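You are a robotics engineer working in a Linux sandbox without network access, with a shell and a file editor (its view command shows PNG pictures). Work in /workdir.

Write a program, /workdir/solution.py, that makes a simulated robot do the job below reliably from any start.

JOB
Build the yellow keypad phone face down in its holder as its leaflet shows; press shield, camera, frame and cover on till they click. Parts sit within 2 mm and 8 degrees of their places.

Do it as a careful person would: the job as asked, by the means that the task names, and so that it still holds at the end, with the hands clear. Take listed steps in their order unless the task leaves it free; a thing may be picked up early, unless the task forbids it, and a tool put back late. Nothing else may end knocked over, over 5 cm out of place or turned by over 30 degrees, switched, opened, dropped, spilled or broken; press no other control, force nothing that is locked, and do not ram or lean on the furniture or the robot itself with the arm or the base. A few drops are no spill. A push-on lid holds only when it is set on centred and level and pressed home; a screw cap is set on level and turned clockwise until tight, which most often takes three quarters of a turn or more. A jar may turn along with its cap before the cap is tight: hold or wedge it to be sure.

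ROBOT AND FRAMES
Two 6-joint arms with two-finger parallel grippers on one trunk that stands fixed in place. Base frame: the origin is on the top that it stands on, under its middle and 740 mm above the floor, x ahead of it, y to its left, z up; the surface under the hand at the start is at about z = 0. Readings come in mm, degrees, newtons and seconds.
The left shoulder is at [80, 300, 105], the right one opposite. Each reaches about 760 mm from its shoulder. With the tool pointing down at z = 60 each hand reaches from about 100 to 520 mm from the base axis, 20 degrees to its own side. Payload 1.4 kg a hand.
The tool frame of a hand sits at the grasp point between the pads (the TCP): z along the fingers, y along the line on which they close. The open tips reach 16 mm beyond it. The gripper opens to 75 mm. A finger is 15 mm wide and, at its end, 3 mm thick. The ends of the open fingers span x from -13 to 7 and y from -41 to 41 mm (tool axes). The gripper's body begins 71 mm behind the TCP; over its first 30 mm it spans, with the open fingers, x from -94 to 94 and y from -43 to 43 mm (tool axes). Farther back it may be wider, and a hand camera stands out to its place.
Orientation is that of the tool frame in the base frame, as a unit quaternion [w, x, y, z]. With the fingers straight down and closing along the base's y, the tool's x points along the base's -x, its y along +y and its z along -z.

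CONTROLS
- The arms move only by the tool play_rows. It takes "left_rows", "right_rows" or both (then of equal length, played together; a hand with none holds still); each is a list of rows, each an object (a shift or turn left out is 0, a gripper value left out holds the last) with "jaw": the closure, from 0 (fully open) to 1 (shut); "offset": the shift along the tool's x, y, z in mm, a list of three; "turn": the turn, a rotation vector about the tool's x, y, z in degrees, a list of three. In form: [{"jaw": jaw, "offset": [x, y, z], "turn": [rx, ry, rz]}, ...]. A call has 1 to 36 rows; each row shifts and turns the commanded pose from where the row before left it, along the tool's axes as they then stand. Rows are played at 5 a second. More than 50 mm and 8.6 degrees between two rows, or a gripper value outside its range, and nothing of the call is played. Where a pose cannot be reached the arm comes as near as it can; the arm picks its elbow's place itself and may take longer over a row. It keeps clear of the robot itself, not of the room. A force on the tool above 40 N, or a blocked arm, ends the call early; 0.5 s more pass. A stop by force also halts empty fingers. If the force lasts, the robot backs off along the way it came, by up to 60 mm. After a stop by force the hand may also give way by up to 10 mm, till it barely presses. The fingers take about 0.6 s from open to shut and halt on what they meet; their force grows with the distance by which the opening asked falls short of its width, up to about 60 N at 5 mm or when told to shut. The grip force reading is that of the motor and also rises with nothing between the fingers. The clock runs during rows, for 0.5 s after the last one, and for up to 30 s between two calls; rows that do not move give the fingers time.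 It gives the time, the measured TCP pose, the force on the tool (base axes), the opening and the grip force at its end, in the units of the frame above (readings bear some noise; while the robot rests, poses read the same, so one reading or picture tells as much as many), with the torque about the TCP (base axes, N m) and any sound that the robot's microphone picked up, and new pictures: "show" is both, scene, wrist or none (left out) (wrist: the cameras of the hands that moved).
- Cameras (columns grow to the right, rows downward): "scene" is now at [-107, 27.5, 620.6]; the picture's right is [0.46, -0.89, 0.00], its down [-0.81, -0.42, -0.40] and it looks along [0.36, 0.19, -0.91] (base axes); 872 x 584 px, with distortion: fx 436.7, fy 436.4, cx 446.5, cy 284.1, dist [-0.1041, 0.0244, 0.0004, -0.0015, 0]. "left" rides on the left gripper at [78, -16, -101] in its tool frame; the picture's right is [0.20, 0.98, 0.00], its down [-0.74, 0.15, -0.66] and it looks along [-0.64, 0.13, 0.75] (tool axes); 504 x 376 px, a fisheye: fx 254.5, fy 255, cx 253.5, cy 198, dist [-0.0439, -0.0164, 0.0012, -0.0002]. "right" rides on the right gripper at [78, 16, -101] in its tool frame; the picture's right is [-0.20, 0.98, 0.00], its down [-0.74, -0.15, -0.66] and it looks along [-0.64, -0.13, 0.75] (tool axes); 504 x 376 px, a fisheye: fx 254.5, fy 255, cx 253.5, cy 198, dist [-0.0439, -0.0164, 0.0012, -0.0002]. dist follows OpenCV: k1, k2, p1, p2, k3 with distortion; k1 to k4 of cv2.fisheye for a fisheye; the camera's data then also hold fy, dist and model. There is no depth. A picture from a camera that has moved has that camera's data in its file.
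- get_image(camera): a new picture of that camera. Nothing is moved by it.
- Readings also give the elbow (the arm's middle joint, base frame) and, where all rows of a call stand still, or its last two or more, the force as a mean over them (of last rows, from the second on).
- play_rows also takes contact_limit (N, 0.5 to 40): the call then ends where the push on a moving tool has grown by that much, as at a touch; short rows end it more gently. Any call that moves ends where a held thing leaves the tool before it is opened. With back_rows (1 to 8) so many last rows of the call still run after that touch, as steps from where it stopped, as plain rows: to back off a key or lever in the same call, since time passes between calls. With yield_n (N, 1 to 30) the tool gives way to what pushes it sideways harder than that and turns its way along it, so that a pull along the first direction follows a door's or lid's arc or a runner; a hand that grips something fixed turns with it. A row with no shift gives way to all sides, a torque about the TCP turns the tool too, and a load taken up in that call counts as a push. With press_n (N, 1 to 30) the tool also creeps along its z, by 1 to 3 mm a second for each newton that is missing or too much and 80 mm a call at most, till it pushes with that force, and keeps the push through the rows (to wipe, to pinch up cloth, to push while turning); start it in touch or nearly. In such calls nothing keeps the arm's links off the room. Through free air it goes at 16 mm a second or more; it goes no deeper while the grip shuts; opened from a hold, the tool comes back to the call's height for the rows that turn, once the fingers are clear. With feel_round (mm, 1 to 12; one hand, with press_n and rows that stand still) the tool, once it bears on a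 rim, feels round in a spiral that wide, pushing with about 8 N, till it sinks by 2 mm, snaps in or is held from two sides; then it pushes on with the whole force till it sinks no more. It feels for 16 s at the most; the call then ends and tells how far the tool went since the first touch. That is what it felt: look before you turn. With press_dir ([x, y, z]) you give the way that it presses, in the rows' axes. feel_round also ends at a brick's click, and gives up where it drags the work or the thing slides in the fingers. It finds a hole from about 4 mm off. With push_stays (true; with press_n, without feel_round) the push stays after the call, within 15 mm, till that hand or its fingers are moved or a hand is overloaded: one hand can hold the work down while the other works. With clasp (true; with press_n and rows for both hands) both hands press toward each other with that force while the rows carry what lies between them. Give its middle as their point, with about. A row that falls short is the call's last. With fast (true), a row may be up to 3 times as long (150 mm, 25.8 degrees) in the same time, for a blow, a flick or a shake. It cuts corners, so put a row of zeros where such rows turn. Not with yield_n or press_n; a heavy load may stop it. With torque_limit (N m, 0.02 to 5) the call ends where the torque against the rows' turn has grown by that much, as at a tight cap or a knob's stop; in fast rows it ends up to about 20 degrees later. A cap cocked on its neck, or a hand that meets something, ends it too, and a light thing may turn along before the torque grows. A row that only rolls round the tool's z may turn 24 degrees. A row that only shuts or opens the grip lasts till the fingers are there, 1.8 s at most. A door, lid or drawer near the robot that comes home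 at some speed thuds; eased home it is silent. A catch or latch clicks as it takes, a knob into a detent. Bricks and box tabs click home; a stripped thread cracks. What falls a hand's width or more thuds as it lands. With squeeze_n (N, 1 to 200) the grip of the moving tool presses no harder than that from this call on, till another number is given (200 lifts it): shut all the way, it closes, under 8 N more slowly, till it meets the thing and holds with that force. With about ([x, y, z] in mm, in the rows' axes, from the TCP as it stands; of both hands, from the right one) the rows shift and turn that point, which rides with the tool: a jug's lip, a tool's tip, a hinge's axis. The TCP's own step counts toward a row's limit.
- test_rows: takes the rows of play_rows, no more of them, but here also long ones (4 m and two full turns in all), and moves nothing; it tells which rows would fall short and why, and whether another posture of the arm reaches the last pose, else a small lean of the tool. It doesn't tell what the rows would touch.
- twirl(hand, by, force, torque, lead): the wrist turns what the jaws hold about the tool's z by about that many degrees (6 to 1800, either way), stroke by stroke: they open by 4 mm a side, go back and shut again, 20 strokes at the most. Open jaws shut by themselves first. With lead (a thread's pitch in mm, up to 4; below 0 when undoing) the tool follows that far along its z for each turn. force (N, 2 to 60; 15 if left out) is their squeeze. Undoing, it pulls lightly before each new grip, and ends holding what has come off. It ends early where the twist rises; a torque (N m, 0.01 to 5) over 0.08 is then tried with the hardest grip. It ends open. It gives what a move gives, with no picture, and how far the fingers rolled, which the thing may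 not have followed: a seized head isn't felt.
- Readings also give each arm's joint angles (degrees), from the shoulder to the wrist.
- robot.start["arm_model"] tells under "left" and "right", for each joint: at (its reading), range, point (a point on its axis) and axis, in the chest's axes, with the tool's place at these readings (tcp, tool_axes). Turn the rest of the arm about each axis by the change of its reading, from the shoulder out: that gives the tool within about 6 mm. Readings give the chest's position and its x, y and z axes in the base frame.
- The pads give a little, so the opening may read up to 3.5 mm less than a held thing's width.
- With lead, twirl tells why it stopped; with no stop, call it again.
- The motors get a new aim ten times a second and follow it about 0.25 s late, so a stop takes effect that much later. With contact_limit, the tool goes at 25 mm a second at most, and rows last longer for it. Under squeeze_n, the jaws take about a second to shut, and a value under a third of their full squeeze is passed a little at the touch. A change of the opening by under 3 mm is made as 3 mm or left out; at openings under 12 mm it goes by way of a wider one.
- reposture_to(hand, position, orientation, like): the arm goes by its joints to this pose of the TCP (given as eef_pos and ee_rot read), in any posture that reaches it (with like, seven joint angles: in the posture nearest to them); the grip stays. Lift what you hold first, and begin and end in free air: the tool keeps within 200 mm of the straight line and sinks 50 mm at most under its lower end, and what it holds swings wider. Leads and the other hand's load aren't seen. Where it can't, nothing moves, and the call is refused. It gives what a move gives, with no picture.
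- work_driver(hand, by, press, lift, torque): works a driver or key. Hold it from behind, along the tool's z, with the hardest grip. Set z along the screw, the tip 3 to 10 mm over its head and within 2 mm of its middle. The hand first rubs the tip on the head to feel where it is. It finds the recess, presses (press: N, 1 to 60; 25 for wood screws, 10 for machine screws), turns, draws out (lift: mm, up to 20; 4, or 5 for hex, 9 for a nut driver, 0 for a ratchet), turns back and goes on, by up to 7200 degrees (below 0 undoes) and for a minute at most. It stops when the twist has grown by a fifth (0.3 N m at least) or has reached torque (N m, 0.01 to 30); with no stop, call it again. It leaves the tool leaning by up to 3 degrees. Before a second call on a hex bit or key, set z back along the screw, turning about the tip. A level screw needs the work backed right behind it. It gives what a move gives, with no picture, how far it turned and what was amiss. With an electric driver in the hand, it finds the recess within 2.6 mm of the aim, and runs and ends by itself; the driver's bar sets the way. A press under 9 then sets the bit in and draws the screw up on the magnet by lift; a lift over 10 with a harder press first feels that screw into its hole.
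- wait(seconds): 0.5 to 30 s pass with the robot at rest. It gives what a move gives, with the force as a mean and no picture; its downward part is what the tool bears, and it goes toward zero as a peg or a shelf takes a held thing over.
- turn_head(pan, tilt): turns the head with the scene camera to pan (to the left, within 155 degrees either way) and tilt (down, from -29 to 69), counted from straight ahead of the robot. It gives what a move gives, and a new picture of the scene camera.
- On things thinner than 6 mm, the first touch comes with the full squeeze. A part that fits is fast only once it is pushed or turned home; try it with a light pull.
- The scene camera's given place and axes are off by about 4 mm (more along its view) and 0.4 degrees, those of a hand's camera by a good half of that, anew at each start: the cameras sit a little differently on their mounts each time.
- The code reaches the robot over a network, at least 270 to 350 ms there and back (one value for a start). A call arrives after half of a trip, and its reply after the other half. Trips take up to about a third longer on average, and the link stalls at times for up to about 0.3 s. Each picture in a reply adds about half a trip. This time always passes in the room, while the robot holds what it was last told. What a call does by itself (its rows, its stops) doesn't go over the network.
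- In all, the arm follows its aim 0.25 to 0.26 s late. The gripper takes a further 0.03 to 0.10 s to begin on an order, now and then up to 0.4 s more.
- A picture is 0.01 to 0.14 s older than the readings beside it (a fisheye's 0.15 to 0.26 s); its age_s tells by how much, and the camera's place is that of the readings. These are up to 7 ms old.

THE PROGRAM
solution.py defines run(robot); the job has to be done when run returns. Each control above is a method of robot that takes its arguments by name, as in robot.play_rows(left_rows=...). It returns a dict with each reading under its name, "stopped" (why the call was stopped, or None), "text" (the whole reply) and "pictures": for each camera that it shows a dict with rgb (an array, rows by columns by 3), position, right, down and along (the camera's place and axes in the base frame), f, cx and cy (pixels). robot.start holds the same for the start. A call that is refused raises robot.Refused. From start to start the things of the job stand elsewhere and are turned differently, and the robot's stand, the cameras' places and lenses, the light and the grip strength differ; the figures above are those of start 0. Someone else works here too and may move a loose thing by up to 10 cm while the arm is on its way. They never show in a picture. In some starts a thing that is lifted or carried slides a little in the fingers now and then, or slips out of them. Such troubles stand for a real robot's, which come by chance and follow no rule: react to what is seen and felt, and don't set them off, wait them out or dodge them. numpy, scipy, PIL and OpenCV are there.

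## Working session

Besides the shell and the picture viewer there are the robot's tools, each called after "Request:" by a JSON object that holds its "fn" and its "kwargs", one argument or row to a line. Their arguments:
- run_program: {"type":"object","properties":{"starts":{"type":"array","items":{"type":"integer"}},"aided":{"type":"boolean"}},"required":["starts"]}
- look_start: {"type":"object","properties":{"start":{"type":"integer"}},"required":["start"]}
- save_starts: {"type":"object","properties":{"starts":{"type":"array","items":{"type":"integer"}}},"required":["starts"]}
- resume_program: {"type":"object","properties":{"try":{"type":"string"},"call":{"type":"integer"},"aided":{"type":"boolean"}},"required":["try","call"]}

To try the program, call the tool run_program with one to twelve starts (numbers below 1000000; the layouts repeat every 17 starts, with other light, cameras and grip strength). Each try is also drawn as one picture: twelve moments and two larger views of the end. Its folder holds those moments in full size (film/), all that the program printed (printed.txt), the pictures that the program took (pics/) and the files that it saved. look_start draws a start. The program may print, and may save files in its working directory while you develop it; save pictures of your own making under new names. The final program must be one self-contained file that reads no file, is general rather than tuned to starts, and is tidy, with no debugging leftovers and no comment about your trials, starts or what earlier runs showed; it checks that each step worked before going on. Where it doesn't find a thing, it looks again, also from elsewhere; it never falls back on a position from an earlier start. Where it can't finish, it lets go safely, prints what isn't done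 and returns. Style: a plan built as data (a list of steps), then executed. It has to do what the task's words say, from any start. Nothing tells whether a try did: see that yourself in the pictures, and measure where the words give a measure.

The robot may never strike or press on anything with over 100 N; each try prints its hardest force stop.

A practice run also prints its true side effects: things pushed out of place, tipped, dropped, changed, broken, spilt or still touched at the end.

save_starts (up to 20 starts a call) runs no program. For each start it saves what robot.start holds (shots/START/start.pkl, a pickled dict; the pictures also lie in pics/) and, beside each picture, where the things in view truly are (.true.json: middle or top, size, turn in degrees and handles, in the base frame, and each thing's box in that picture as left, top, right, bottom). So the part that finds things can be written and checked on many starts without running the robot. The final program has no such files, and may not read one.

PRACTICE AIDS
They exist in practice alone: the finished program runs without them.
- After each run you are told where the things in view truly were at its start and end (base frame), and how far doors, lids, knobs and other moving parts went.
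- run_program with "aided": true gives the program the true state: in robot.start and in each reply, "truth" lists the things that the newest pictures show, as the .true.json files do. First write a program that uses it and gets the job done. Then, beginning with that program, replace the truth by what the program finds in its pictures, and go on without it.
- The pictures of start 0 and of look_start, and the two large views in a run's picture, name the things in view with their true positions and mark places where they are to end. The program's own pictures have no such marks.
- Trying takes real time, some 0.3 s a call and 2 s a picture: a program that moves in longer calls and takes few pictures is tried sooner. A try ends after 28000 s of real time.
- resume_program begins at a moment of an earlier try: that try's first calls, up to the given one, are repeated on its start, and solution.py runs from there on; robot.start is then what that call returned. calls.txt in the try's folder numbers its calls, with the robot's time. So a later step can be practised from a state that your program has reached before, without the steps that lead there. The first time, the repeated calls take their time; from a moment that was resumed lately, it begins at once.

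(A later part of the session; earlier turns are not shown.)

```bash
cd /workdir/dev; ls; cat mk.sh; wc -l src/*.py; cat pl.py
```

```text
aligned.pkl
an1.py
an2.py
an3.py
b1.log
base.py
bundle.py
cam.py
coll.py
data.py
db
e_things_bundle.py
e_things_prebundle.py
ed.py
f0.py
f1.py
f2.py
f3.py
f4.py
f5.py
f6.py
fingers.pkl
g1.py
g2.py
g3.py
g4.py
g5.py
g6.py
glob_t.py
gn.py
head.py
k1.py
k2.py
k3.py
k4.py
k5.py
k6.py
kin.py
l1.py
l2.py
l3.py
l4.py
ls_truth.py
m0.py
m1.py
m2.py
m3.py
mk.sh
mont.py
mos.py
norm.py
obs.pkl
old_chain.py
old_shape.py
old_vision.py
p1.log
par.py
pics.py
pl.py
pm.py
pm_1hrack.pkl
pm_2srack.pkl
pm_3holder.pkl
pm_4display.pkl
pm_4lamp.pkl
pm_4shield.pkl
r1.py
r2.py
reach.py
rp.py
s1.py
slips.py
src
src_017
src_018
t.py
t1.log
t1.py
t2.log
tu.py
tune.py
v.py
w.py
x_collect.py
x_dev.py
x_one.py
x_self.py
x_setup.py
x_touch.py
x_two.py
#!/bin/bash
cd /workdir/dev; python - "$@" <<'PY'
import glob,sys
open('../solution.py','w').write('\n\n'.join(open(f).read() for f in sorted(glob.glob('src/*.py'))+sys.argv[1:]))
PY
python -m py_compile ../solution.py
grep -q "^def run" ../solution.py || echo NO RUN; python -m pyflakes ../solution.py 2>/dev/null | head
    15 src/0_head.py
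    75 src/a_geom.py
    63 src/b_shape.py
   287 src/c_vision.py
    65 src/d_chain.py
   225 src/e_things.py
    93 src/f_map.py
   215 src/g_hand.py
   118 src/h_sight.py
   133 src/i_bench.py
   183 src/j_find.py
   132 src/k_moves.py
   162 src/l_parts.py
   200 src/m_job.py
  1966 total
# planner on all layouts, with the true places
from rp import *
import sys, multiprocessing as mp
T=pickle.load(open('db/truth.pkl','rb'))
HY={**{s:170 for s in(0,2,10,13)},**{s:-30 for s in(1,4,7,9,11,16)},**{s:-130 for s in(3,6,8,12,14,15)},5:-80}
def rigid(a,b):
    a,b=np.array(a,float),np.array(b,float); ma,mb=a.mean(0),b.mean(0); H=(b-mb).T@(a-ma); y=np.degrees(np.arctan2(H[1,0]-H[0,1],H[0,0]+H[1,1])); return flat(*(mb-turn('z',y)[:2,:2]@ma),0,y)
def bench_for(s):
    B=Bench(Fake(pickle.load(open(f'/workdir/shots/{s}/start.pkl','rb')))); W=B.world; W.put('holder',None,flat(345,HY[s],0,-90),np.eye(6))
    for h in B.hands: h.permits=lambda g:min(x.distance(carry(g,(0,0,100))) for x in B.hands)>150
    for r in(BIG,SMALL):
        ns=[n for n,p in PARTS.items() if p.rack==r and n not in('display','shield','lamp')]; k=[n for n in ns if NAMES[n] in T[s]]
        W.put(r,None,rigid([PARTS[n].slot for n in k],[T[s][NAMES[n]]['centre'][:2] for n in k]),np.eye(6))
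        for n in ns: W.put(n,r,flat(*PARTS[n].slot,13),np.eye(6))
    return B,W
def job(s):
    B,W=bench_for(s); out=[]
    for n,p in PARTS.items():
        if not p.host: continue
        po=n
        if n not in W.places:
            t=T[s].get(NAMES[n])
            if not t: continue
            P=tpose(t)
            if t['tilt']>60: po=ON_SIDE[n]
            elif t['tilt']:
                best=None; R=Relief(W); u=underside(n,1.5)
                for a in range(0,360,5):
                    Q=pose((*t['centre'][:2],t['centre'][2]-p.size[2]/2),turn((np.cos(np.radians(a)),np.sin(np.radians(a)),0),t['tilt'])@turn('z',t['yaw'])); z=carry(Q,underside(n))[:,2]; g=R.gaps(Q,u)
                    e=abs(z.min()-t['foot_top_z'][0])+2*max(0,-g.min())
                    if best is None or e<best[0]: best=e,Q
                P=best[1]
            W.put(po,None,P,np.eye(6))
        for hop in range(3):
            t0=time.time(); m=Planner(B,po,Counter()).plan(); dt=time.time()-t0
            if m is None: out.append(f'{po}: NONE {dt:.0f}s'); break
            g=m.grasp; pit=np.degrees(np.arcsin(g.hold[2,0]))
            if m.cost>22 or not m.berth.seat or hop or dt>3: out.append(f'{po}:{m.hand.side[0]}{"xy"[g.kind[0]]} p{pit:.0f} o{g.opening-PARTS[po].size[g.kind[0]]:.0f} z{g.hold[2,3]:.1f} c{m.cost:.0f}'+('' if m.berth.seat else f' ->{m.berth.host[0]}{m.berth.place[:2,3].round()}')+(f' {dt:.0f}s' if dt>2 else ''))
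            if m.berth.seat: break
            W.forget(po); po=n; W.put(n,m.berth.host,flat(*m.berth.place[:2,3],6 if m.berth.place[2,3]<12 else 13,yaw_of(m.berth.place)),np.eye(6))
        W.put(n,p.host,flat(*p.seat),np.eye(6))
    return f'{s}: '+' | '.join(out)
if __name__=='__main__':
    with mp.Pool(2) as P: print('\n'.join(P.map(job,[int(a) for a in sys.argv[1:]] or range(17),1)))
```

```bash
cd /workdir/dev; cat src/0_head.py src/a_geom.py src/b_shape.py src/e_things.py
```

```text
"""Builds the yellow keypad phone face down in its holder, in the order of its leaflet.

Drawn models of the parts are aligned with the cameras' pictures. A Kalman filter holds the poses of all
things together with the errors of the arms' readings, so each look also calibrates the arm that took it.
Lengths are in mm, angles in degrees and forces in N.
"""
import copy
import functools
import itertools
from collections import Counter, deque
from dataclasses import dataclass

import cv2
import numpy as np
from scipy.spatial.transform import Rotation
# ---------------------------------------------------------------- geometry


def turn(axis, degrees):
    """Rotation matrix about a named axis or a unit vector."""
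    vector = np.eye(3)["xyz".index(axis)] if isinstance(axis, str) else np.asarray(axis, float)
    return cv2.Rodrigues(vector * np.radians(degrees))[0]


def rotvec(rotation):
    """Rotation vector in degrees."""
    return Rotation.from_matrix(rotation).as_rotvec(degrees=True)


def pose(position=(0, 0, 0), rotation=None):
    matrix = np.eye(4)
    matrix[:3, 3] = position
    if rotation is not None:
        matrix[:3, :3] = rotation
    return matrix


def flat(x, y, z, yaw=0.0):
    """A level pose."""
    return pose((x, y, z), turn("z", yaw))


def raised(place, rise):
    return pose((0, 0, rise)) @ place


def inv(matrix):
    return pose(-matrix[:3, :3].T @ matrix[:3, 3], matrix[:3, :3].T)


def carry(matrix, points):
    return np.asarray(points, float) @ matrix[:3, :3].T + matrix[:3, 3]


def nudge(step):
    """The pose of a small step: shift in mm, then rotation vector in degrees."""
    return pose(step[:3], turn(step[3:], 1.0))


def step_of(matrix):
    return np.r_[matrix[:3, 3], rotvec(matrix[:3, :3])]


def yaw_of(matrix):
    return np.degrees(np.arctan2(matrix[1, 0] - matrix[0, 1], matrix[0, 0] + matrix[1, 1]))


def tilt_of(matrix):
    return np.degrees(np.arccos(np.clip(abs(matrix[2, 2]), 0, 1)))


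def wrap(degrees, period=360.0):
    return (degrees + period / 2) % period - period / 2


def upright(axes):
    """The rotation nearest to three rounded axes."""
    left, _, right = np.linalg.svd(np.array(axes, float).T)
    return left @ right


def skew(v):
    return np.array([[0, -v[2], v[1]], [v[2], 0, -v[0]], [-v[1], v[0], 0]])


def adjoint(matrix):
    """Turns a small step of a pose's frame into the same step of its parent frame."""
    rotation = matrix[:3, :3]
    lever = skew(matrix[:3, 3]) @ rotation * np.pi / 180
    return np.block([[rotation, lever], [np.zeros((3, 3)), rotation]])
# ---------------------------------------------------------------- shapes


def box(x, y, width, length, low, high, colour, radius=0.0):
    """An upright prism over a rectangle, with rounded corners if a radius is given."""
    outline = []
    for quarter, (sx, sy) in enumerate([(1, 1), (-1, 1), (-1, -1), (1, -1)]):
        for angle in np.radians(90 * quarter + np.linspace(0, 90, 5 if radius else 1)):
            outline.append((x + sx * (width / 2 - radius) + radius * np.cos(angle),
                            y + sy * (length / 2 - radius) + radius * np.sin(angle)))
    return [(np.array(outline), low, high, colour)]


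def disc(x, y, diameter, low, high, colour):
    angles = np.linspace(0, 2 * np.pi, 14, endpoint=False)
    return [(np.c_[x + diameter / 2 * np.cos(angles), y + diameter / 2 * np.sin(angles)], low, high, colour)]


def ring(outer, inner):
    """The wall between two outlines that have the same number of corners."""
    (out, low, high, colour), (hole, *_) = outer[0], inner[0]
    return [(np.r_[out, out[:1], hole[:1], hole[::-1]], low, high, colour)]


def guides(x, y, width, length, leg_x, leg_y, thick, low, high, colour):
    """Four corner brackets round a seat."""
    prisms = []
    for sx in (-1, 1):
        for sy in (-1, 1):
            prisms += box(x + sx * (width - leg_x) / 2, y + sy * (length + thick) / 2, leg_x, thick, low, high, colour)
            prisms += box(x + sx * (width + thick) / 2, y + sy * (length - leg_y) / 2, thick, leg_y, low, high, colour)
    return prisms


def moved(prisms, x, y, z, yaw=0.0):
    spin = turn("z", yaw)[:2, :2]
    return [(outline @ spin.T + (x, y), low + z, high + z, colour) for outline, low, high, colour in prisms]


class Shape:
    """Prisms broken into coloured faces, in the order in which a view from above paints them."""

    def __init__(self, prisms, level=None):
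        self.level = np.median([high for _, _, high, _ in prisms]) if level is None else level
        floors = sorted({high for outline, _, high, _ in prisms if np.ptp(outline, axis=0).min() > 20})
        faces = []
        for order, (outline, low, high, colour) in enumerate(prisms):
            top, side = colour[:3], np.multiply(colour[:3], colour[3] if len(colour) > 3 else 0.8)
            faces.append(((high, 1, order), np.c_[outline, np.full(len(outline), high)], top, (0, 0, 1)))
            cuts = [low] + [z for z in floors if low < z < high] + [high] if high > low else []
            for z0, z1 in zip(cuts, cuts[1:]):
                for (ax, ay), (bx, by) in zip(outline.tolist(), np.roll(outline, -1, axis=0).tolist()):
                    corners = [(ax, ay, z0), (bx, by, z0), (bx, by, z1), (ax, ay, z1)]
                    faces.append(((z1, 0, order), corners, side, (by - ay, ax - bx, 0)))
        faces.sort(key=lambda face: face[0])
        self.points = np.concatenate([face[1] for face in faces])
        self.ends = np.cumsum([0] + [len(face[1]) for face in faces])
        self.normals = np.array([face[3] for face in faces], float)
        self.low, self.high = self.points.min(0), self.points.max(0)
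        squares = self.normals ** 2 / ((self.normals ** 2).sum(1, keepdims=True) + 1e-9)
        heights = np.add.reduceat(self.points[:, 2], self.ends[:-1]) / np.diff(self.ends)
        self.inks = (np.c_[[face[2] for face in faces], np.full(len(faces), 255)].tolist(),
                     np.c_[255 * squares[:, :2], 6 * heights].tolist())
# ---------------------------------------------------------------- the things of the job
# Each thing's frame has its origin under its middle, x across the phone and y toward the phone's top.
# A colour is red, green and blue of the top and, if given, how bright the sides are beside it.


def shell_look():
    base, yellow, floor, ridge = (172, 135, 35, 0.85), (202, 160, 42, 0.73), 1.8, 3.8
    inner = box(0, 0, 53.5, 131.3, 0, floor, base, 6.4)
    look = ring(inner, box(0, -31.8, 41.2, 43.1, 0, floor, base, 0.01))
    look += ring(box(0, 0, 55.9, 134, 0.5, 4.4, yellow, 7.5), inner) + box(0, -64.6, 16.3, 1.3, floor, 5.1, yellow)
    look += box(0, 21.8, 35.7, 44.5, floor, floor, (24, 23, 19)) + box(0, 55.9, 9.3, 1.8, floor, floor, (113, 77, 9))
    for side in (-1, 1):
        for y in (57.3, -60.3):
            look += disc(18.1 * side, y, 4.4, floor, 5.8, yellow)
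            if side * y > 0:
                look += disc(18.1 * side, y, 2.8, 6, 8.6, (157, 137, 82))
        for y in (36.2, -42.0):
            look += box(25.5 * side, y, 0.9, 9.9, floor, 5.9, yellow)
    for y, width, length, leg in ((55.8, 16, 8, 2.5), (21.1, 42, 52, 6.0), (-31.8, 45, 47, 6.1)):
        look += guides(0, y, width + 1.3, length + 1.1, leg, leg, 0.7, floor, ridge, yellow)
    return look


def board_look():
    gold, black, top, leg = (215, 190, 85), (17, 28, 19), 1.5, 2.5
    look = box(0, 0, 48.0, 125, 0.6, top, (55, 108, 66, 0.8)) + box(7.0, 33.2, 11.8, 9.6, top, 2.5, (44, 50, 40))
    for x, y, width, length in ((-16.0, 53.0, 8, 8), (0, 53.1, 9, 9), (-16.1, 33.1, 7, 15), (1.9, -52.0, 22, 15), (7.0, 33.1, 26, 18)):
        look += guides(x, y, width + 0.8, length + 0.9, leg, leg, 1.1, top, 2.9, black) + box(x, y, 4.2, 4.3, top, top, gold)
    look += guides(0, -9.9, 26.4, 15.9, 4.3, 3.9, 1.4, top, 2.8, (169, 198, 156))
    for x in (-7.1, 0):
        for row in (-1, 0, 1):
            look += box(x, -9.9 + 3.0 * row, 2.2, 1.6, top, top, gold)
    for x, y in ((18.0, 56.8), (-18.1, -60.3)):
        look += disc(x, y, 4.3, top, top, gold) + disc(x, y, 3.5, top, top, (121, 126, 87))
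    return look


def frame_look():
    grey, deck, rim, top = (74, 76, 74, 0.8), (61, 63, 59, 0.55), 4.9, 9.1
    look = ring(box(0, 0, 56.4, 134, 0.7, rim, grey, 7.9), box(0, -8.9, 50.0, 60.4, 0, rim, grey, 0.01))
    look += box(0, 18.0, 50, 7.8, 4, 5.3, deck) + box(0, -35.2, 50, 7.3, 4, 5.2, deck)
    for edge, way in ((21.4, 1), (-38.3, -1)):
        (outline, *rest), = box(0, 0, 51.7, 129.7, rim, top, grey, 5.6)
        cut = outline[:, 1] * way < 0
        outline[cut] = np.c_[np.sign(outline[cut, 0]) * outline[:, 0].max(), np.full(cut.sum(), edge)]
        look.append((outline, *rest))
    look += guides(0, -8.7, 38.9, 57.5, 7.7, 8.3, 1.1, 5, 7.8, deck)
    for column in (-1, 0, 1):
        look += box(9.6 + 3.5 * column, 21.2, 1.6, 1.0, 5.6, 8.6, (224, 198, 84))
    for column in range(-2, 3):
        look += box(1.9 + 4.0 * column, -51.7, 0.6, 10.1, top, top, (31, 33, 31))
    return look + disc(-16.2, 53.9, 6.3, top, top, (220, 220, 175)) + disc(0, 53.9, 7.9, top, top, (69, 69, 65))


def cover_look():
    top = 7.3
    look = box(0, 0, 56.0, 134, 0.6, top, (203, 160, 41, 0.78), 8.0)
    for column in range(-2, 3):
        look += box(2.0 + 4.0 * column, -51.8, 0.4, 9.9, top, top, (24, 18, 8))
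    return look + disc(-16.1, 53.6, 6.1, top, top, (210, 208, 175)) + disc(0, 53.6, 7.8, top, top, (22, 22, 19))


def keypad_look():
    rubber, dark, top = (211, 208, 198, 0.5), (30, 30, 26), 5.8
    look = box(0, 0, 45.1, 46.9, 2.2, top, rubber) + disc(0, 15.8, 11.7, top, top, dark) + disc(0, 15.7, 6.3, top, top, rubber)
    for column, row in itertools.product((-1, 0, 1), range(4)):
        look += disc(12.6 * column, 5.7 - 7.5 * row, 3.9, top, top, dark)
    return look


def display_look():
    top = 4.1
    return (box(0, 0, 41.9, 51.9, 1.8, top, (159, 157, 152, 0.6))
            + box(0, -17.5, 21.8, 17.4, top, top, (195, 105, 35)) + box(0, -10.9, 15.9, 3.5, top, top, (150, 108, 36)))


def shield_look():
    top = 4.5
    look = box(0, 0, 25.8, 17.7, 3.7, top, (162, 162, 158, 1.2))
    for column, row in itertools.product(range(-2, 3), range(-1, 2)):
        look += disc(4.0 * column, 4.0 * row, 1.0, top, top, (19, 16, 8))
    return look


def battery_look():
    ink, top = (172, 207, 166), 5.5
    look = box(0, 0, 37.7, 55.8, 1.2, top, (60, 128, 76, 0.55)) + box(0, 25.8, 38, 4.7, top, top, (26, 26, 21))
    for column in (-1, 0, 1):
        look += box(9.5 + 3.6 * column, 27.0, 2.5, 3.5, top, top, (205, 180, 78))
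    return look + box(0, 2.2, 16.4, 2.7, top, top, ink) + box(0, -1.8, 29.3, 2.7, top, top, ink)


def sim_look():
    outline, top = np.array([(25, 15), (-25, 15), (-25, -15), (19.3, -15), (25, -9.4)]) / 2, 1.4
    return [(outline, 0, top, (200, 196, 180, 0.83))] + box(-7.7, 0, 7.2, 12.6, top, top, (92, 51, 103))


def earpiece_look():
    top = 3.9
    return box(0, 0, 15.8, 7.7, 0.8, top, (70, 94, 148, 0.7)) + box(0, 0, 9.0, 5.4, top, top + 0.4, (195, 195, 184))


def camera_look():
    top = 4.3
    return box(0, 0, 8.7, 8.8, 0.5, top, (44, 41, 36, 0.9)) + disc(0, 0, 4.5, top, top + 0.3, (44, 50, 76))


def motor_look():
    top = 4.9
    return box(0, 0, 6.4, 14.5, 0.9, top, (150, 60, 46, 0.75)) + box(0, 0, 4.1, 8.7, top, top + 0.4, (185, 181, 167))


def lamp_look():
    top = 3.9
    return box(0, 0, 7.8, 7.8, 0.5, top, (179, 175, 155, 0.8)) + disc(0, 0, 5.1, top, top + 0.3, (189, 166, 60, 1))


def speaker_look():
    top, ring_top = 4.5, 5.4
    return (box(0, 0, 21.3, 14.4, 1.0, top, (50, 46, 40, 0.8)) + disc(0, 0, 12.4, top, ring_top, (176, 145, 68))
            + disc(0, 0, 6.9, ring_top, ring_top, (77, 72, 58)))


def holder_look():
    steel, bright = (184, 186, 186, 0.26), (193, 193, 193, 0.46)
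    outline = 0, 0, 68.1, 146.3
    look = box(*outline, 0, 22, (47, 61, 76, 1)) + box(*outline, 22, 22, steel) + box(0, 71.3, 17.2, 4.7, 22, 22, (130, 48, 42))
    look += guides(0, 0, 59.3, 136.7, 21.2, 20.9, 2.6, 22, 26.2, bright)
    for side in (-1, 1):
        look += box(0, 85.2 * side, 23.2, 21.2, 0, 3.6, steel) + disc(0, 86.1 * side, 8.3, 2, 5.8, bright)
    return look


def housing_rack_look():
    look = box(0, 0, 340, 159.5, 0.3, 6, (172, 153, 120, 0.62))
    for side in (-1, 1):
        look += box(0, 44.0 * side, 330.4, 5.9, 6, 13, (195, 175, 138, 0.6))
    return look


def small_rack_look():
    look = box(0, 0, 135.5, 270, 1.0, 6, (172, 153, 120, 0.59))
    for part in PARTS.values():
        if part.rack == SMALL:
            look += box(*part.slot, part.size[0] * 4 / 5, part.size[1] * 4 / 5, 6, RACK_TOP, (154, 138, 109, 0.6))
    return look


def standing_look(look):
    """The look of a part that stands on a side along its x, with its top facing -y."""
    top = max(high for _, _, high, _ in look)
    prisms = []
    for outline, low, high, colour in look:
        width, height = np.ptp(outline, axis=0) * (1 if len(outline) == 4 else 0.9)
        middle = np.ptp(look[0][0][:, 1]) / 2
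        prisms += box(0, (top - low - high) / 2, width, high - low, middle - height / 2, middle + height / 2, (*colour[:3], 0.9))
    return prisms[::-1]


@dataclass
class Part:
    size: tuple             # width, length and height of what the fingers take hold of
    look: list
    tips: tuple             # least and greatest height of the finger ends over its underside when it is held
    grips: str = "x"        # the axes along which the fingers may close to put it in its seat, best first
    rack: str = None        # the rack that has a slot for it
    slot: tuple = None
    host: str = None        # what it goes into
    seat: tuple = None
    depth: float = 1.6      # how far the guides of the seat stand up round it
    play: float = 0.5       # how far it can shift in its seat
    room: float = 75.0      # the most that the fingers may open round it in its seat
    proud: float = 0.0      # how high it sits until it has clicked
    same: int = 360         # the least turn after which it is the same again
    squeeze: float = 20.0
    spots: tuple = ()       # where to press it home


RACK_TOP = 13.0
BIG, SMALL = "housing rack", "small rack"
PARTS = {
    "shell": Part((56, 134, 4.8), shell_look(), (0.5, 2.8), "x", BIG, (129.2, 0.3), "holder", (0, 0, 22), 2.5, play=1.0),
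    "earpiece": Part((16, 8, 3.7), earpiece_look(), (0.8, 2.2), "x", SMALL, (42.1, -111.8), "shell", (0, 55.9, 1.6), room=23, same=180),
    "keypad": Part((45, 47, 5.3), keypad_look(), (1.8, 3.6), "y", SMALL, (-35.2, -90.1), "shell", (0, -31.9, 0.2), room=56),
    "display": Part((42, 52, 3.6), display_look(), (0.0, 1.9), "x", SMALL, (-35.2, -7.9), "shell", (0, 21.1, 1.6), room=45.5),
    "board": Part((48, 125, 1.3), board_look(), (-1.5, -0.2), "x", BIG, (43, 0.3), "shell", (0, -0.1, 6.15), 2.5),
    "camera": Part((9, 9, 3.6), camera_look(), (0.8, 2.1), "x", SMALL, (42.1, -36.8), "board", (0, 53.2, 1.1), room=15, proud=1.1, same=90,
                   spots=((0, 0, 3.9),)),
    "shield": Part((26, 18, 3.6), shield_look(), (0.0, 1.8), "yx", SMALL, (42.1, -76), "board", (7, 33.2, 1.2), proud=1.2, same=180,
                   spots=((0, 0, 3.6),)),
    "motor": Part((7, 15, 4.2), motor_look(), (0.8, 2.4), "xy", SMALL, (42.1, 38.5), "board", (-16, 33.1, 1.1), same=180),
    "lamp": Part((8, 8, 3.5), lamp_look(), (0.6, 1.9), "x", SMALL, (42.1, 0.3), "board", (-16, 53.2, 1.1), room=15, same=90),
    "sim": Part((25, 15, 0.8), sim_look(), (-2.0, -0.6), "yx", SMALL, (42.1, 116.6), "board", (0, -10, 1.1), squeeze=12),
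    "speaker": Part((22, 15, 4), speaker_look(), (0.3, 2.2), "yx", SMALL, (42.1, 78.6), "board", (2, -52, 1.1), same=180),
    "frame": Part((56, 134, 5), frame_look(), (0.5, 2.8), "x", BIG, (-43.4, 0.2), "shell", (0, -0.1, 4.3), 2.0, proud=1.0,
                  spots=((0, 26, 8.9), (0, -44, 8.9))),
    "battery": Part((38, 56, 4.9), battery_look(), (0.3, 2.8), "x", SMALL, (-35.2, 78.6), "frame", (0, -9, 4.9), 3.3),
    "cover": Part((56, 134, 7), cover_look(), (1.0, 4.0), "x", BIG, (-129.4, 0.2), "frame", (0, 0, 5.0), 3.0, proud=1.2,
                  spots=((0, 0, 7), (0, 40, 7), (0, -40, 7))),
}
ON_SIDE = {name: name + " on its side" for name in ("earpiece", "camera", "lamp")}
for plain, standing in ON_SIDE.items():
    width, length, height = PARTS[plain].size
    PARTS[standing] = Part((width, height, length), standing_look(PARTS[plain].look), (length / 2 - 1.5, length / 2 + 0.5))
LOOKS = {name: part.look for name, part in PARTS.items()}
LOOKS.update({"holder": holder_look(), BIG: housing_rack_look(), SMALL: small_rack_look()})
FIXTURES = ("holder", BIG, SMALL)

# A finger's cross-sections: height over its end, near and far edge, inner and outer face.
FINGER_SECTIONS = np.array([(1.8, -6.4, 4.6, 0, 2.6), (4.8, -6.3, 7.5, 0, 3.35), (9.8, -6.2, 12.2, 0.1, 4.3),
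                            (17.8, -6.2, 19.6, 0.3, 5.6), (29.8, -6.4, 30, 0.9, 7.8), (43.8, -6.4, 41.5, 1.7, 13.7),
                            (57.8, -6, 52, 2.7, 21), (73.8, -6, 52, 2.7, 27)])
PALM = np.array([(x, y, z) for x in (10, 45) for y in (-52, 52) for z in (70, 125)], float)


def finger_section(height, width, side):
    """The corners of one finger's cross-section, in the hand's frame."""
    near, far, inner, outer = (np.interp(height, FINGER_SECTIONS[:, 0], column) for column in FINGER_SECTIONS.T[1:])
    corners = np.array([(near, inner), (far, inner), (far, outer), (near, outer)]) + (0, width / 2)
    return (corners * (1, side))[::side]


def fingers_look(width):
    return [(finger_section(height + 0.5, width, side), height, height + 1, (42, 42, 43, 1))
            for side in (-1, 1) for height in FINGER_SECTIONS[0, 0] + np.arange(50)]
```

```bash
cd /workdir/dev; cat src/c_vision.py src/d_chain.py src/f_map.py
```

```text
# ---------------------------------------------------------------- pictures

OPPONENT = np.array([[0.22, 0.22, 0.22], [0.7, -0.7, 0.0], [0.35, 0.35, -0.7]], np.float32)
FINE = 3        # a model is painted this much finer than it is compared
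SOFT = 1.1      # the lens's blur in pixels
CREASE = 0.18    # how much light is lost for each mm that a spot lies under its surroundings
HALO = 4.0      # how far those surroundings reach
RIDGE = 3.0     # how firmly the sides keep their usual brightness
TRUST = 0.1     # neighbouring cells are far from independent witnesses


class Picture:
    """One picture with its lens; `hidden` marks the pixels that show nothing of the table."""

    def __init__(self, data, camera):
        self.camera = camera
        self.rgb = np.asarray(data["rgb"], np.float32)
        self.read = pose(data["position"], upright([data["right"], data["down"], data["along"]]))
        self.focal = np.array([data["f"], data.get("fy", data["f"])])
        self.centre = np.array([data["cx"], data["cy"]])
        self.dist = np.array(data["dist"], float)
        self.fisheye = data["model"] == "fisheye"
        self.hidden = np.zeros(self.rgb.shape[:2], np.uint8)
        if self.fisheye:
            rows, columns = np.indices(self.hidden.shape)
            self.hidden[np.hypot(columns - self.centre[0], rows - self.centre[1]) > 0.93 * self.focal[0]] = 1

    def project(self, points):
        """Pixels of points given in the camera's frame."""
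        k = self.dist
        if self.fisheye:
            radius = np.hypot(points[..., 0], points[..., 1]) + 1e-9
            angle = np.minimum(np.arctan2(radius, points[..., 2]), 1.4)
            a2 = angle * angle
            bent = angle * (1 + a2 * (k[0] + a2 * (k[1] + a2 * (k[2] + a2 * k[3]))))
            return points[..., :2] * (bent / radius)[..., None] * self.focal + self.centre
        depth = np.maximum(points[..., 2], 1.0)
        x, y = np.clip(points[..., 0] / depth, -1.6, 1.6), np.clip(points[..., 1] / depth, -1.6, 1.6)
        r2 = x * x + y * y
        bent = 1 + r2 * (k[0] + r2 * (k[1] + r2 * k[4]))
        return np.stack([x * bent + 2 * k[2] * x * y + k[3] * (r2 + 2 * x * x),
                         y * bent + k[2] * (r2 + 2 * y * y) + 2 * k[3] * x * y], -1) * self.focal + self.centre

    def outline(self, points):
        """The pixels covered by the convex hull of points given in the camera's frame."""
        hull = cv2.convexHull((points[:, :2] / np.maximum(points[:, 2:], 1.0)).astype(np.float32))[:, 0]
        edge = np.concatenate([np.linspace(a, b, 8, endpoint=False) for a, b in zip(hull, np.roll(hull, -1, 0))])
        pixels = self.project(np.c_[edge, np.ones(len(edge))])
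        return cv2.fillPoly(np.zeros_like(self.hidden), [np.round(pixels * 16).astype(np.int32)], 1, shift=4)


@dataclass
class Painting:
    """A model on a sheet; all values are weighted by the share of the cell that it covers."""
    colours: np.ndarray
    cover: np.ndarray
    sides: np.ndarray       # upright faces that look along x and along y
    heights: np.ndarray


class Sheet:
    """A rectangle of a level plane in some thing's frame, on which picture and model are compared."""

    def __init__(self, low, high, level, cell):
        self.cell, self.level = cell, level
        self.size = (np.ceil((np.subtract(high[:2], low[:2])) / cell / 4) * 4).astype(int)
        self.origin = (np.add(high[:2], low[:2]) - (self.size - 1) * cell) / 2

    def points(self, stride, rim=0):
        """The middles of blocks of cells."""
        x, y = ((np.arange(-rim, n // stride + rim) * stride + (stride - 1) / 2) * self.cell + o
                for n, o in zip(self.size, self.origin))
        return np.stack(np.broadcast_arrays(x[None, :], y[:, None], self.level), -1)

    def sample(self, picture, thing, hidden=None):
        """The picture laid on the sheet and where it is valid; `thing` is in the camera's frame."""
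        pixels = picture.project(carry(thing, self.points(4, rim=1))).astype(np.float32)
        pixels = np.ascontiguousarray(cv2.resize(pixels, None, fx=4, fy=4)[4:-4, 4:-4])
        hidden = picture.hidden if hidden is None else picture.hidden | hidden
        image = cv2.remap(picture.rgb, pixels, None, cv2.INTER_LINEAR, borderMode=cv2.BORDER_REPLICATE)
        valid = cv2.remap(1 - hidden, pixels, None, cv2.INTER_NEAREST)
        return image, valid.astype(np.float32)

    def paint(self, shape, eye, place=None):
        """The shape as seen from the eye."""
        place = np.eye(4) if place is None else place
        points = carry(place, shape.points)
        spots = eye[:2] + (points[:, :2] - eye[:2]) * ((eye[2] - self.level) / np.maximum(eye[2] - points[:, 2:], 5))
        spots = np.round((((spots - self.origin) / self.cell + 0.5) * FINE - 0.5) * 16).astype(np.int32)
        facing = np.einsum("ij,ij->i", shape.normals, carry(inv(place), eye) - shape.points[shape.ends[:-1]]) > 0
        facing &= (np.maximum.reduceat(spots, shape.ends[:-1]) > 0).all(1)
        facing &= (np.minimum.reduceat(spots, shape.ends[:-1]) < self.size * FINE * 16).all(1)
        layers = []
        for inks in shape.inks:
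            canvas = np.zeros((self.size[1] * FINE, self.size[0] * FINE, len(inks[0])), np.uint8)
            for face in np.flatnonzero(facing):
                cv2.fillPoly(canvas, [spots[shape.ends[face]:shape.ends[face + 1]]], inks[face], shift=4)
            layers.append(cv2.resize(canvas, tuple(self.size), interpolation=cv2.INTER_AREA).astype(np.float32))
        cover = layers[0][..., 3] / 255
        return Painting(layers[0][..., :3], cover, layers[1][..., :2] / 255, layers[1][..., 2] / 6 - float(inv(place)[2, 3]) * cover)


def blur(image, sigma):
    return cv2.GaussianBlur(image, (0, 0), sigma, borderType=cv2.BORDER_REPLICATE)


def spread(image, weight, sigma):
    """Local weighted mean of an image."""
    return blur(image * weight[..., None], sigma) / (blur(weight, sigma) + 1e-4)[..., None]


def contrast(image, valid, floor=2.5):
    """Edges of brightness and colour, each scaled to the contrast around it."""
    colours = image @ OPPONENT.T
    band = spread(colours, valid, 0.8) - spread(colours, valid, 3.0)
    energy = blur((band * band).sum(-1) * valid, 3.5) / (blur(valid, 3.5) + 1e-4)
    return band * (valid / np.sqrt(energy + floor * floor))[..., None]


def grain(image, valid, floor=1.5):
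    """The way the edges run, whatever their sign: a vector at twice their angle, 1 long where they are clear."""
    gy, gx = np.gradient(spread(image @ OPPONENT.T, valid, 0.6), axis=(0, 1))
    xx, yy, xy = (gx * gx).sum(-1), (gy * gy).sum(-1), (gx * gy).sum(-1)
    return np.dstack([xx - yy, 2 * xy]) * (~grow(valid < 0.5, 1) / (xx + yy + floor * floor))[..., None]


def outline_grain(cover):
    """The grain of a painting's outline, weighted by its sharpness, and the way that it faces in quarter turns."""
    gy, gx = np.gradient(blur(cover, 0.7))
    return np.dstack([gx * gx - gy * gy, 2 * gx * gy]), np.round(np.arctan2(gy, gx) / np.pi * 2) % 4


def agreement(one, other):
    """Local correlation of two contrast images."""
    return blur((one * other).sum(-1), 3.0) / np.sqrt(
        blur((one * one).sum(-1), 3.0) * blur((other * other).sum(-1), 3.0) + 1e-2)


def grow(mask, cells):
    kernel = cv2.getStructuringElement(cv2.MORPH_ELLIPSE, (2 * cells + 1, 2 * cells + 1))
    return cv2.dilate(mask.astype(np.uint8), kernel).astype(bool)


def lit(colours, inside, image):
    """Colours in the light that the picture shows round each cell."""
    shown, painted = (cv2.blur(layer * inside[..., None], (31, 31)) for layer in (image, colours))
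    gain = (shown + 0.05 * shown.mean((0, 1)) + 1e-3) / (painted + 0.05 * painted.mean((0, 1)) + 1e-3)
    mean = gain.mean(-1, keepdims=True)
    return colours * np.clip(gain, mean / 1.15, mean * 1.15)


def dress(front, back, image, valid, cell, soft):
    """The painted thing in the picture's light before what is behind it, and what is behind it alone."""
    through = 1 - front.cover
    outside = ~grow(front.cover + (back.cover if back else 0) > 0.01, 3) * valid
    mean = (image * outside[..., None]).sum((0, 1)) / (outside.sum() + 1e-3)
    bare = spread(image - mean, outside, 4.0) + mean
    heights = front.heights + (back.heights * through if back else 0)
    shade = np.exp(-CREASE * np.clip(blur(heights, HALO / cell) - heights, 0, 1.5))[..., None]
    if back:
        clear = (back.cover > 0.99) * ~grow(front.cover > 0.01, 1) * valid
        bare = lit(back.colours * shade, clear, image) + bare * (1 - back.cover[..., None])
    colours = lit(front.colours * shade, (front.cover > 0.99) * valid, image)
    model = blur(np.minimum(colours + bare * through[..., None], 255), soft)
    shares = np.dstack([front.cover - front.sides.sum(-1), front.sides]) / (front.cover[..., None] + 1e-3)
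    brightness = colours.mean(-1, keepdims=True)
    basis = (blur(brightness * shares, soft) * valid[..., None]).reshape(-1, 3)
    ridge = RIDGE * float(brightness.max() + 1) ** 2 * np.eye(3)
    gains = np.linalg.solve(basis.T @ basis + ridge, basis.T @ (image - model).mean(-1).ravel())
    colours *= 1 + (shares @ gains.astype(np.float32))[..., None]
    return blur(np.minimum(colours + bare * through[..., None], 255), soft), blur(np.minimum(bare, 255), soft)


def likeness(front, image, valid, soft):
    """How surely an image shows this very painting, by its inner pattern and its outline; 1 at best."""
    whole = (front.cover > 0.99).astype(np.float32)
    inside, painted = whole * valid * (blur(front.cover, soft) >= 0.8), spread(front.colours, whole, soft)
    seen, drawn = ((spread(colours, inside, 0.6) - spread(colours, inside, 3.0)) * inside[..., None]
                   for colours in (image @ OPPONENT.T, painted @ OPPONENT.T))
    light = (image.sum(-1) * inside).sum() / ((painted.sum(-1) * inside).sum() + 1e-3)
    shared, power = (seen * drawn).sum(), (drawn * drawn).sum()
    pattern = shared / np.sqrt((seen * seen).sum() * power + 1e-3) * np.clip(2 * shared / (power * light + 1e-3), 0, 1)
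    outline, facing = outline_grain(front.cover)
    support, weight = (grain(image, valid) * outline).sum(-1), np.linalg.norm(outline, axis=-1) * ~grow(valid < 0.5, 1)
    sides = [support[facing == way].sum() / weight[facing == way].sum() for way in range(4)
             if weight[facing == way].sum() > 0.04 * weight.sum()]
    return float(2 * pattern + support.sum() / (weight.sum() + 1e-6) + min(sides, default=0)) / 4


@dataclass
class Fit:
    place: np.ndarray        # the thing's pose in the camera's frame
    information: np.ndarray  # what the picture told about that pose
    match: float = 0.0       # 1 where picture and model agree fully
    seen: float = 0.0        # the share of the thing's edges that is in view
    likeness: float = 0.0    # how surely it is this thing and no other
    surprise: float = 0.0    # how far it lies from the guess, in standard deviations
    taken: bool = False      # whether the map has accepted it


def fit(picture, shape, guess, doubt, cell, start=None, hidden=None, window=None, backdrop=None, rounds=9):
    """Aligns a shape with the picture.

    `guess` is its pose in the camera's frame and `doubt` the covariance of that guess in its own frame.
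    `backdrop` is the shape and pose of what it lies on.
    """
    low, high = (shape.low, shape.high) if window is None else window
    margin = 10 * cell + 0.8 * max(shape.high[2] - shape.level, min(shape.level - shape.low[2], 8))
    sheet = Sheet(np.subtract(low, margin), np.add(high, margin), shape.level, cell)
    blocks = sheet.points(4).reshape(-1, 3)
    thing, firm = guess if start is None else start, np.linalg.inv(doubt)
    soft = max(0.5, SOFT * np.linalg.norm(carry(thing, blocks.mean(0))) / picture.focal[0] / cell)
    for index in range(rounds):
        eye = inv(thing)[:3, 3]
        if index % 3 == 0:
            front = sheet.paint(shape, eye)
        back = backdrop and sheet.paint(backdrop[0], eye, inv(thing) @ backdrop[1])
        image, valid = sheet.sample(picture, thing, hidden)
        if back:
            ceiling = shape.high[2] + 2 + np.abs((inv(backdrop[1]) @ thing)[2, :2]) @ shape.high[:2]
            valid *= ~grow(back.heights > ceiling, 1)
        model, bare = dress(front, back, image, valid, cell, soft)
        seen, drawn, use = contrast(image, valid), contrast(model, valid), grow(front.cover > 0.01, 3) * ~grow(valid < 0.5, 1)
        weight = use * (0.03 + np.clip(agreement(seen, drawn), 0, 1) ** 2)
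        gy, gx = np.gradient(drawn, axis=(0, 1))
        error = drawn - seen
        sums = np.stack([(a * b).sum(-1) * weight for a, b in
                         ((gx, gx), (gx, gy), (gy, gy), (gx, error), (gy, error))], -1).astype(np.float32)
        sums = sums.reshape(sheet.size[1] // 4, 4, sheet.size[0] // 4, 4, 5).sum((1, 3)).reshape(-1, 5)
        keep = sums[:, 0] + sums[:, 2] > 1e-4
        sums, spots = sums[keep], blocks[keep]
        motion = np.zeros((len(spots), 3, 6))
        motion[:, :, :3] = np.eye(3)
        motion[:, :, 3:] = np.cross(np.eye(3)[None], spots[:, None]).transpose(0, 2, 1) * np.pi / 180
        slant = (spots - eye)[:, :2] / (spots - eye)[:, 2:]
        flow = (motion[:, :2] - slant[..., None] * motion[:, 2:]) / cell
        information = np.einsum("nia,nij,njb->ab", flow, sums[:, [[0, 1], [1, 2]]], flow, optimize=True) * TRUST
        pull = np.einsum("nia,ni->a", flow, sums[:, 3:]) * TRUST
        step = np.linalg.solve(information + firm, 1.3 * pull - firm @ step_of(inv(guess) @ thing))
        thing = thing @ nudge(step)
        if index >= 3 and np.abs(flow @ step).max(initial=0) < 0.06:
            break
    if backdrop:
        bare = contrast(bare, valid)
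        seen, drawn = seen - bare, drawn - bare
    power = (drawn * drawn).sum(-1) * use
    match = (agreement(seen, drawn) * power).sum() / (power.sum() + 1e-3)
    edges = np.abs(np.gradient(front.colours, axis=(0, 1))).sum((0, 3)).clip(0, 60)
    share = (valid * edges).sum() / (edges.sum() + 1e-3)
    return Fit(thing, information, float(match), float(share), likeness(front, image, valid, soft) * min(1.0, share / 0.6))


def search(picture, shape, guess, reach, yaws, cell, hidden=None, count=1, lean=np.eye(4)):
    """Slides and turns a shape, leaning as given, in the plane of a guess; the best (score, pose) pairs, best first."""
    radius = np.hypot(*np.maximum(-shape.low, shape.high)[:2]) + 6 * cell
    field = Sheet(np.full(2, -reach - radius), np.full(2, reach + radius), shape.level, cell)
    image, valid = field.sample(picture, guess, hidden)
    if not valid.any():
        return []
    seen, edges = contrast(image, valid), grain(image, valid)
    energy = (seen * seen).sum(-1) + 0.35
    eye = inv(guess)[:3, 3]
    soft = max(0.4, SOFT * np.linalg.norm(eye) / picture.focal[0] / cell)
    found = []
    for yaw in yaws:
        posture = flat(0, 0, 0, yaw) @ lean
        extent = np.minimum(np.abs(carry(posture, shape.points)).max(0) + 5 * cell, radius)
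        patch = Sheet(-extent, extent, shape.level, cell)
        front = patch.paint(shape, eye, posture)
        inside, outline = (front.cover > 0.99).astype(np.float32), outline_grain(front.cover)[0]
        drawn = contrast(spread(front.colours, inside, soft), inside)
        power = (drawn * drawn).sum(-1) + 1e-6
        level = np.maximum(cv2.matchTemplate(energy, power / power.sum(), cv2.TM_CCORR), 0.35)
        scores = 0.55 * cv2.matchTemplate(seen, drawn / power.sum(), cv2.TM_CCORR) / np.sqrt(level)
        scores += 0.45 * cv2.matchTemplate(edges, outline / (np.linalg.norm(outline, axis=-1).sum() + 1e-6), cv2.TM_CCORR)
        rows, columns = np.indices(scores.shape)
        x, y = columns * cell + field.origin[0] - patch.origin[0], rows * cell + field.origin[1] - patch.origin[1]
        scores[np.maximum(np.abs(x), np.abs(y)) > reach] = -1
        for _ in range(count):
            best = np.unravel_index(scores.argmax(), scores.shape)
            found.append((float(scores[best]), guess @ pose((x[best], y[best], 0)) @ posture))
            scores[np.hypot(x - x[best], y - y[best]) < radius / 2] = -1
    distinct = []
    for score, thing in sorted(found, key=lambda pair: -pair[0]):
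        if all(np.linalg.norm(thing[:3, 3] - other[:3, 3]) > radius / 2 for _, other in distinct):
            distinct.append((score, thing))
    return distinct[:count]
# ---------------------------------------------------------------- kinematics

# The hand's frame lies between the finger ends: z up the fingers, y along their closing, x away from the camera.
HAND = pose((0, 0, 17.8), np.diag([-1.0, 1.0, -1.0]))


def hand_pose(tips, yaw, pitch=0.0):
    """The hand with its finger ends at a point, turned by yaw and pointing away from the camera by pitch."""
    return pose(tips, turn("z", yaw) @ turn("y", -pitch))


class Chain:
    """Forward and inverse kinematics of one arm."""

    def __init__(self, start, side):
        model = start["arm_model"][side]
        chest = pose(start["chest position"], upright(start["chest axes"]))
        self.joints = [index for index, axis in enumerate(model["axis"]) if any(axis)]
        self.rest = np.array(model["at"])[self.joints]
        self.limits = np.array(model["range"])[self.joints]
        self.points = carry(chest, np.array(model["point"])[self.joints])
        axes = np.array(model["axis"])[self.joints] @ chest[:3, :3].T
        self.axes = axes / np.linalg.norm(axes, axis=1, keepdims=True)
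        self.home = chest @ pose(model["tcp"], upright(model["tool_axes"])) @ HAND

    def forward(self, angles):
        """The hand's pose, and each joint's axis and a point on it."""
        link, axes, points = np.eye(4), [], []
        for axis, point, angle in zip(self.axes, self.points, angles - self.rest):
            axes.append(link[:3, :3] @ axis)
            points.append(carry(link, point))
            spin = turn(axis, angle)
            link = link @ pose(point - spin @ point, spin)
        return link @ self.home, np.array(axes), np.array(points)

    def hand(self, angles):
        return self.forward(angles)[0]

    def jacobian(self, angles, frame=np.eye(4)):
        """The small step, in its own axes, that a frame fixed to the hand takes for a degree of each joint."""
        hand, axes, points = self.forward(angles)
        place = hand @ frame
        shifts = np.cross(axes, place[:3, 3] - points) * np.pi / 180
        return np.vstack([(shifts @ place[:3, :3]).T, (axes @ place[:3, :3]).T])

    def solve(self, goal, angles=None):
        """Joint angles for a pose of the hand whatever their limits, or None."""
        if angles is None:
            bearing = np.degrees(np.arctan2(*(goal[:2, 3] - self.points[0, :2])[::-1]))
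            swing = (bearing - yaw_of(self.home)) * self.axes[0, 2]
            roll = wrap(yaw_of(goal) - bearing) * self.axes[-1, 2]
            angles = self.rest + (swing, 0, 20, -20, 0, roll)
        weights = np.array([1, 1, 1, 3, 3, 3])
        for _ in range(25):
            error = step_of(inv(self.hand(angles)) @ goal) * weights
            if np.abs(error).max() < 0.02:
                return angles
            slope = self.jacobian(angles) * weights[:, None]
            change = np.linalg.solve(slope.T @ slope + 0.02 * np.eye(6), slope.T @ error)
            angles = angles + change * min(1, 25 / np.abs(change).max())
        return None

    def room(self, angles):
        """Degrees left to the nearest end of a joint."""
        return -99.0 if angles is None else np.minimum(angles - self.limits[:, 0], self.limits[:, 1] - angles).min()
# ---------------------------------------------------------------- the map


def doubt_of(*sigmas):
    return np.diag(np.array(sigmas, float) ** 2)


class Map:
    """Where everything is: a tree of frames and the errors of the arms' readings, under one Kalman filter.

    A frame's error is a small step in its own axes. The frame None is the robot's base.
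    """

    def __init__(self):
        self.state, self.cov = np.zeros(0), np.zeros((0, 0))
        self.slots, self.parents, self.places, self.arms = {}, {}, {}, {}

    def reserve(self, name, doubt):
        """Gives a name its slot in the state, with errors that depend on nothing else."""
        if name not in self.slots:
            self.slots[name] = slice(len(self.state), len(self.state) + len(doubt))
            self.state, self.cov = np.pad(self.state, (0, len(doubt))), np.pad(self.cov, (0, len(doubt)))
        slot = self.slots[name]
        self.cov[slot], self.cov[:, slot] = 0, 0
        self.cov[slot, slot] = doubt
        return slot

    def put(self, name, parent, place, doubt):
        self.reserve(name, doubt)
        self.parents[name], self.places[name] = parent, place

    def forget(self, name):
        del self.parents[name], self.places[name]

    def children(self, name):
        return [child for child, parent in self.parents.items() if parent == name]

    def locate(self, name):
        """A frame's pose, and how its error depends on the state."""
        slope = np.zeros((6, len(self.state)))
        if name is None:
            return np.eye(4), slope
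        if name in self.arms:
            place, slope[:, self.slots[name]] = self.arms[name].true_pose()
            return place, slope
        outer, slope = self.locate(self.parents[name])
        slope = adjoint(inv(self.places[name])) @ slope
        slope[:, self.slots[name]] += np.eye(6)
        return outer @ self.places[name], slope

    def between(self, outer, name):
        (origin, outer_slope), (place, slope) = self.locate(outer), self.locate(name)
        place = inv(origin) @ place
        return place, slope - adjoint(inv(place)) @ outer_slope

    def pose(self, name, outer=None):
        return self.between(outer, name)[0]

    def hand_to(self, name, parent):
        """From now on the frame rides with another parent."""
        place, slope = self.between(parent, name)
        change = np.eye(len(self.state))
        change[self.slots[name]] = slope
        self.cov = change @ self.cov @ change.T
        self.parents[name], self.places[name] = parent, place

    def loosen(self, name, doubt):
        self.cov[self.slots[name], self.slots[name]] += doubt

    def fade(self, indices, share, doubt):
        """Some errors are partly drawn anew."""
        self.state[indices] *= share
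        self.cov[indices] *= share
        self.cov[:, indices] *= share
        self.cov[indices, indices] += (1 - share * share) * doubt

    def learn(self, slope, doubt, step, information):
        """Takes in a finding: something with this slope and doubt was corrected by `step` on that information."""
        gain = self.cov @ slope.T @ np.linalg.inv(doubt)
        self.cov = self.cov - gain @ (doubt - np.linalg.inv(np.linalg.inv(doubt) + information)) @ gain.T
        self.cov = (self.cov + self.cov.T) / 2
        self.state += gain @ step
        for name in self.places:
            self.places[name] = self.places[name] @ nudge(self.state[self.slots[name]])
            self.state[self.slots[name]] = 0

    def measure(self, outer, name, place, sigmas):
        """Takes in that a frame has this pose in another, within so much on each axis."""
        guess, slope = self.between(outer, name)
        doubt = slope @ self.cov @ slope.T + 1e-6 * np.eye(6)
        information = np.linalg.inv(doubt_of(*sigmas))
        step = np.linalg.solve(np.linalg.inv(doubt) + information, information @ step_of(inv(guess) @ place))
        self.learn(slope, doubt, step, information)
```

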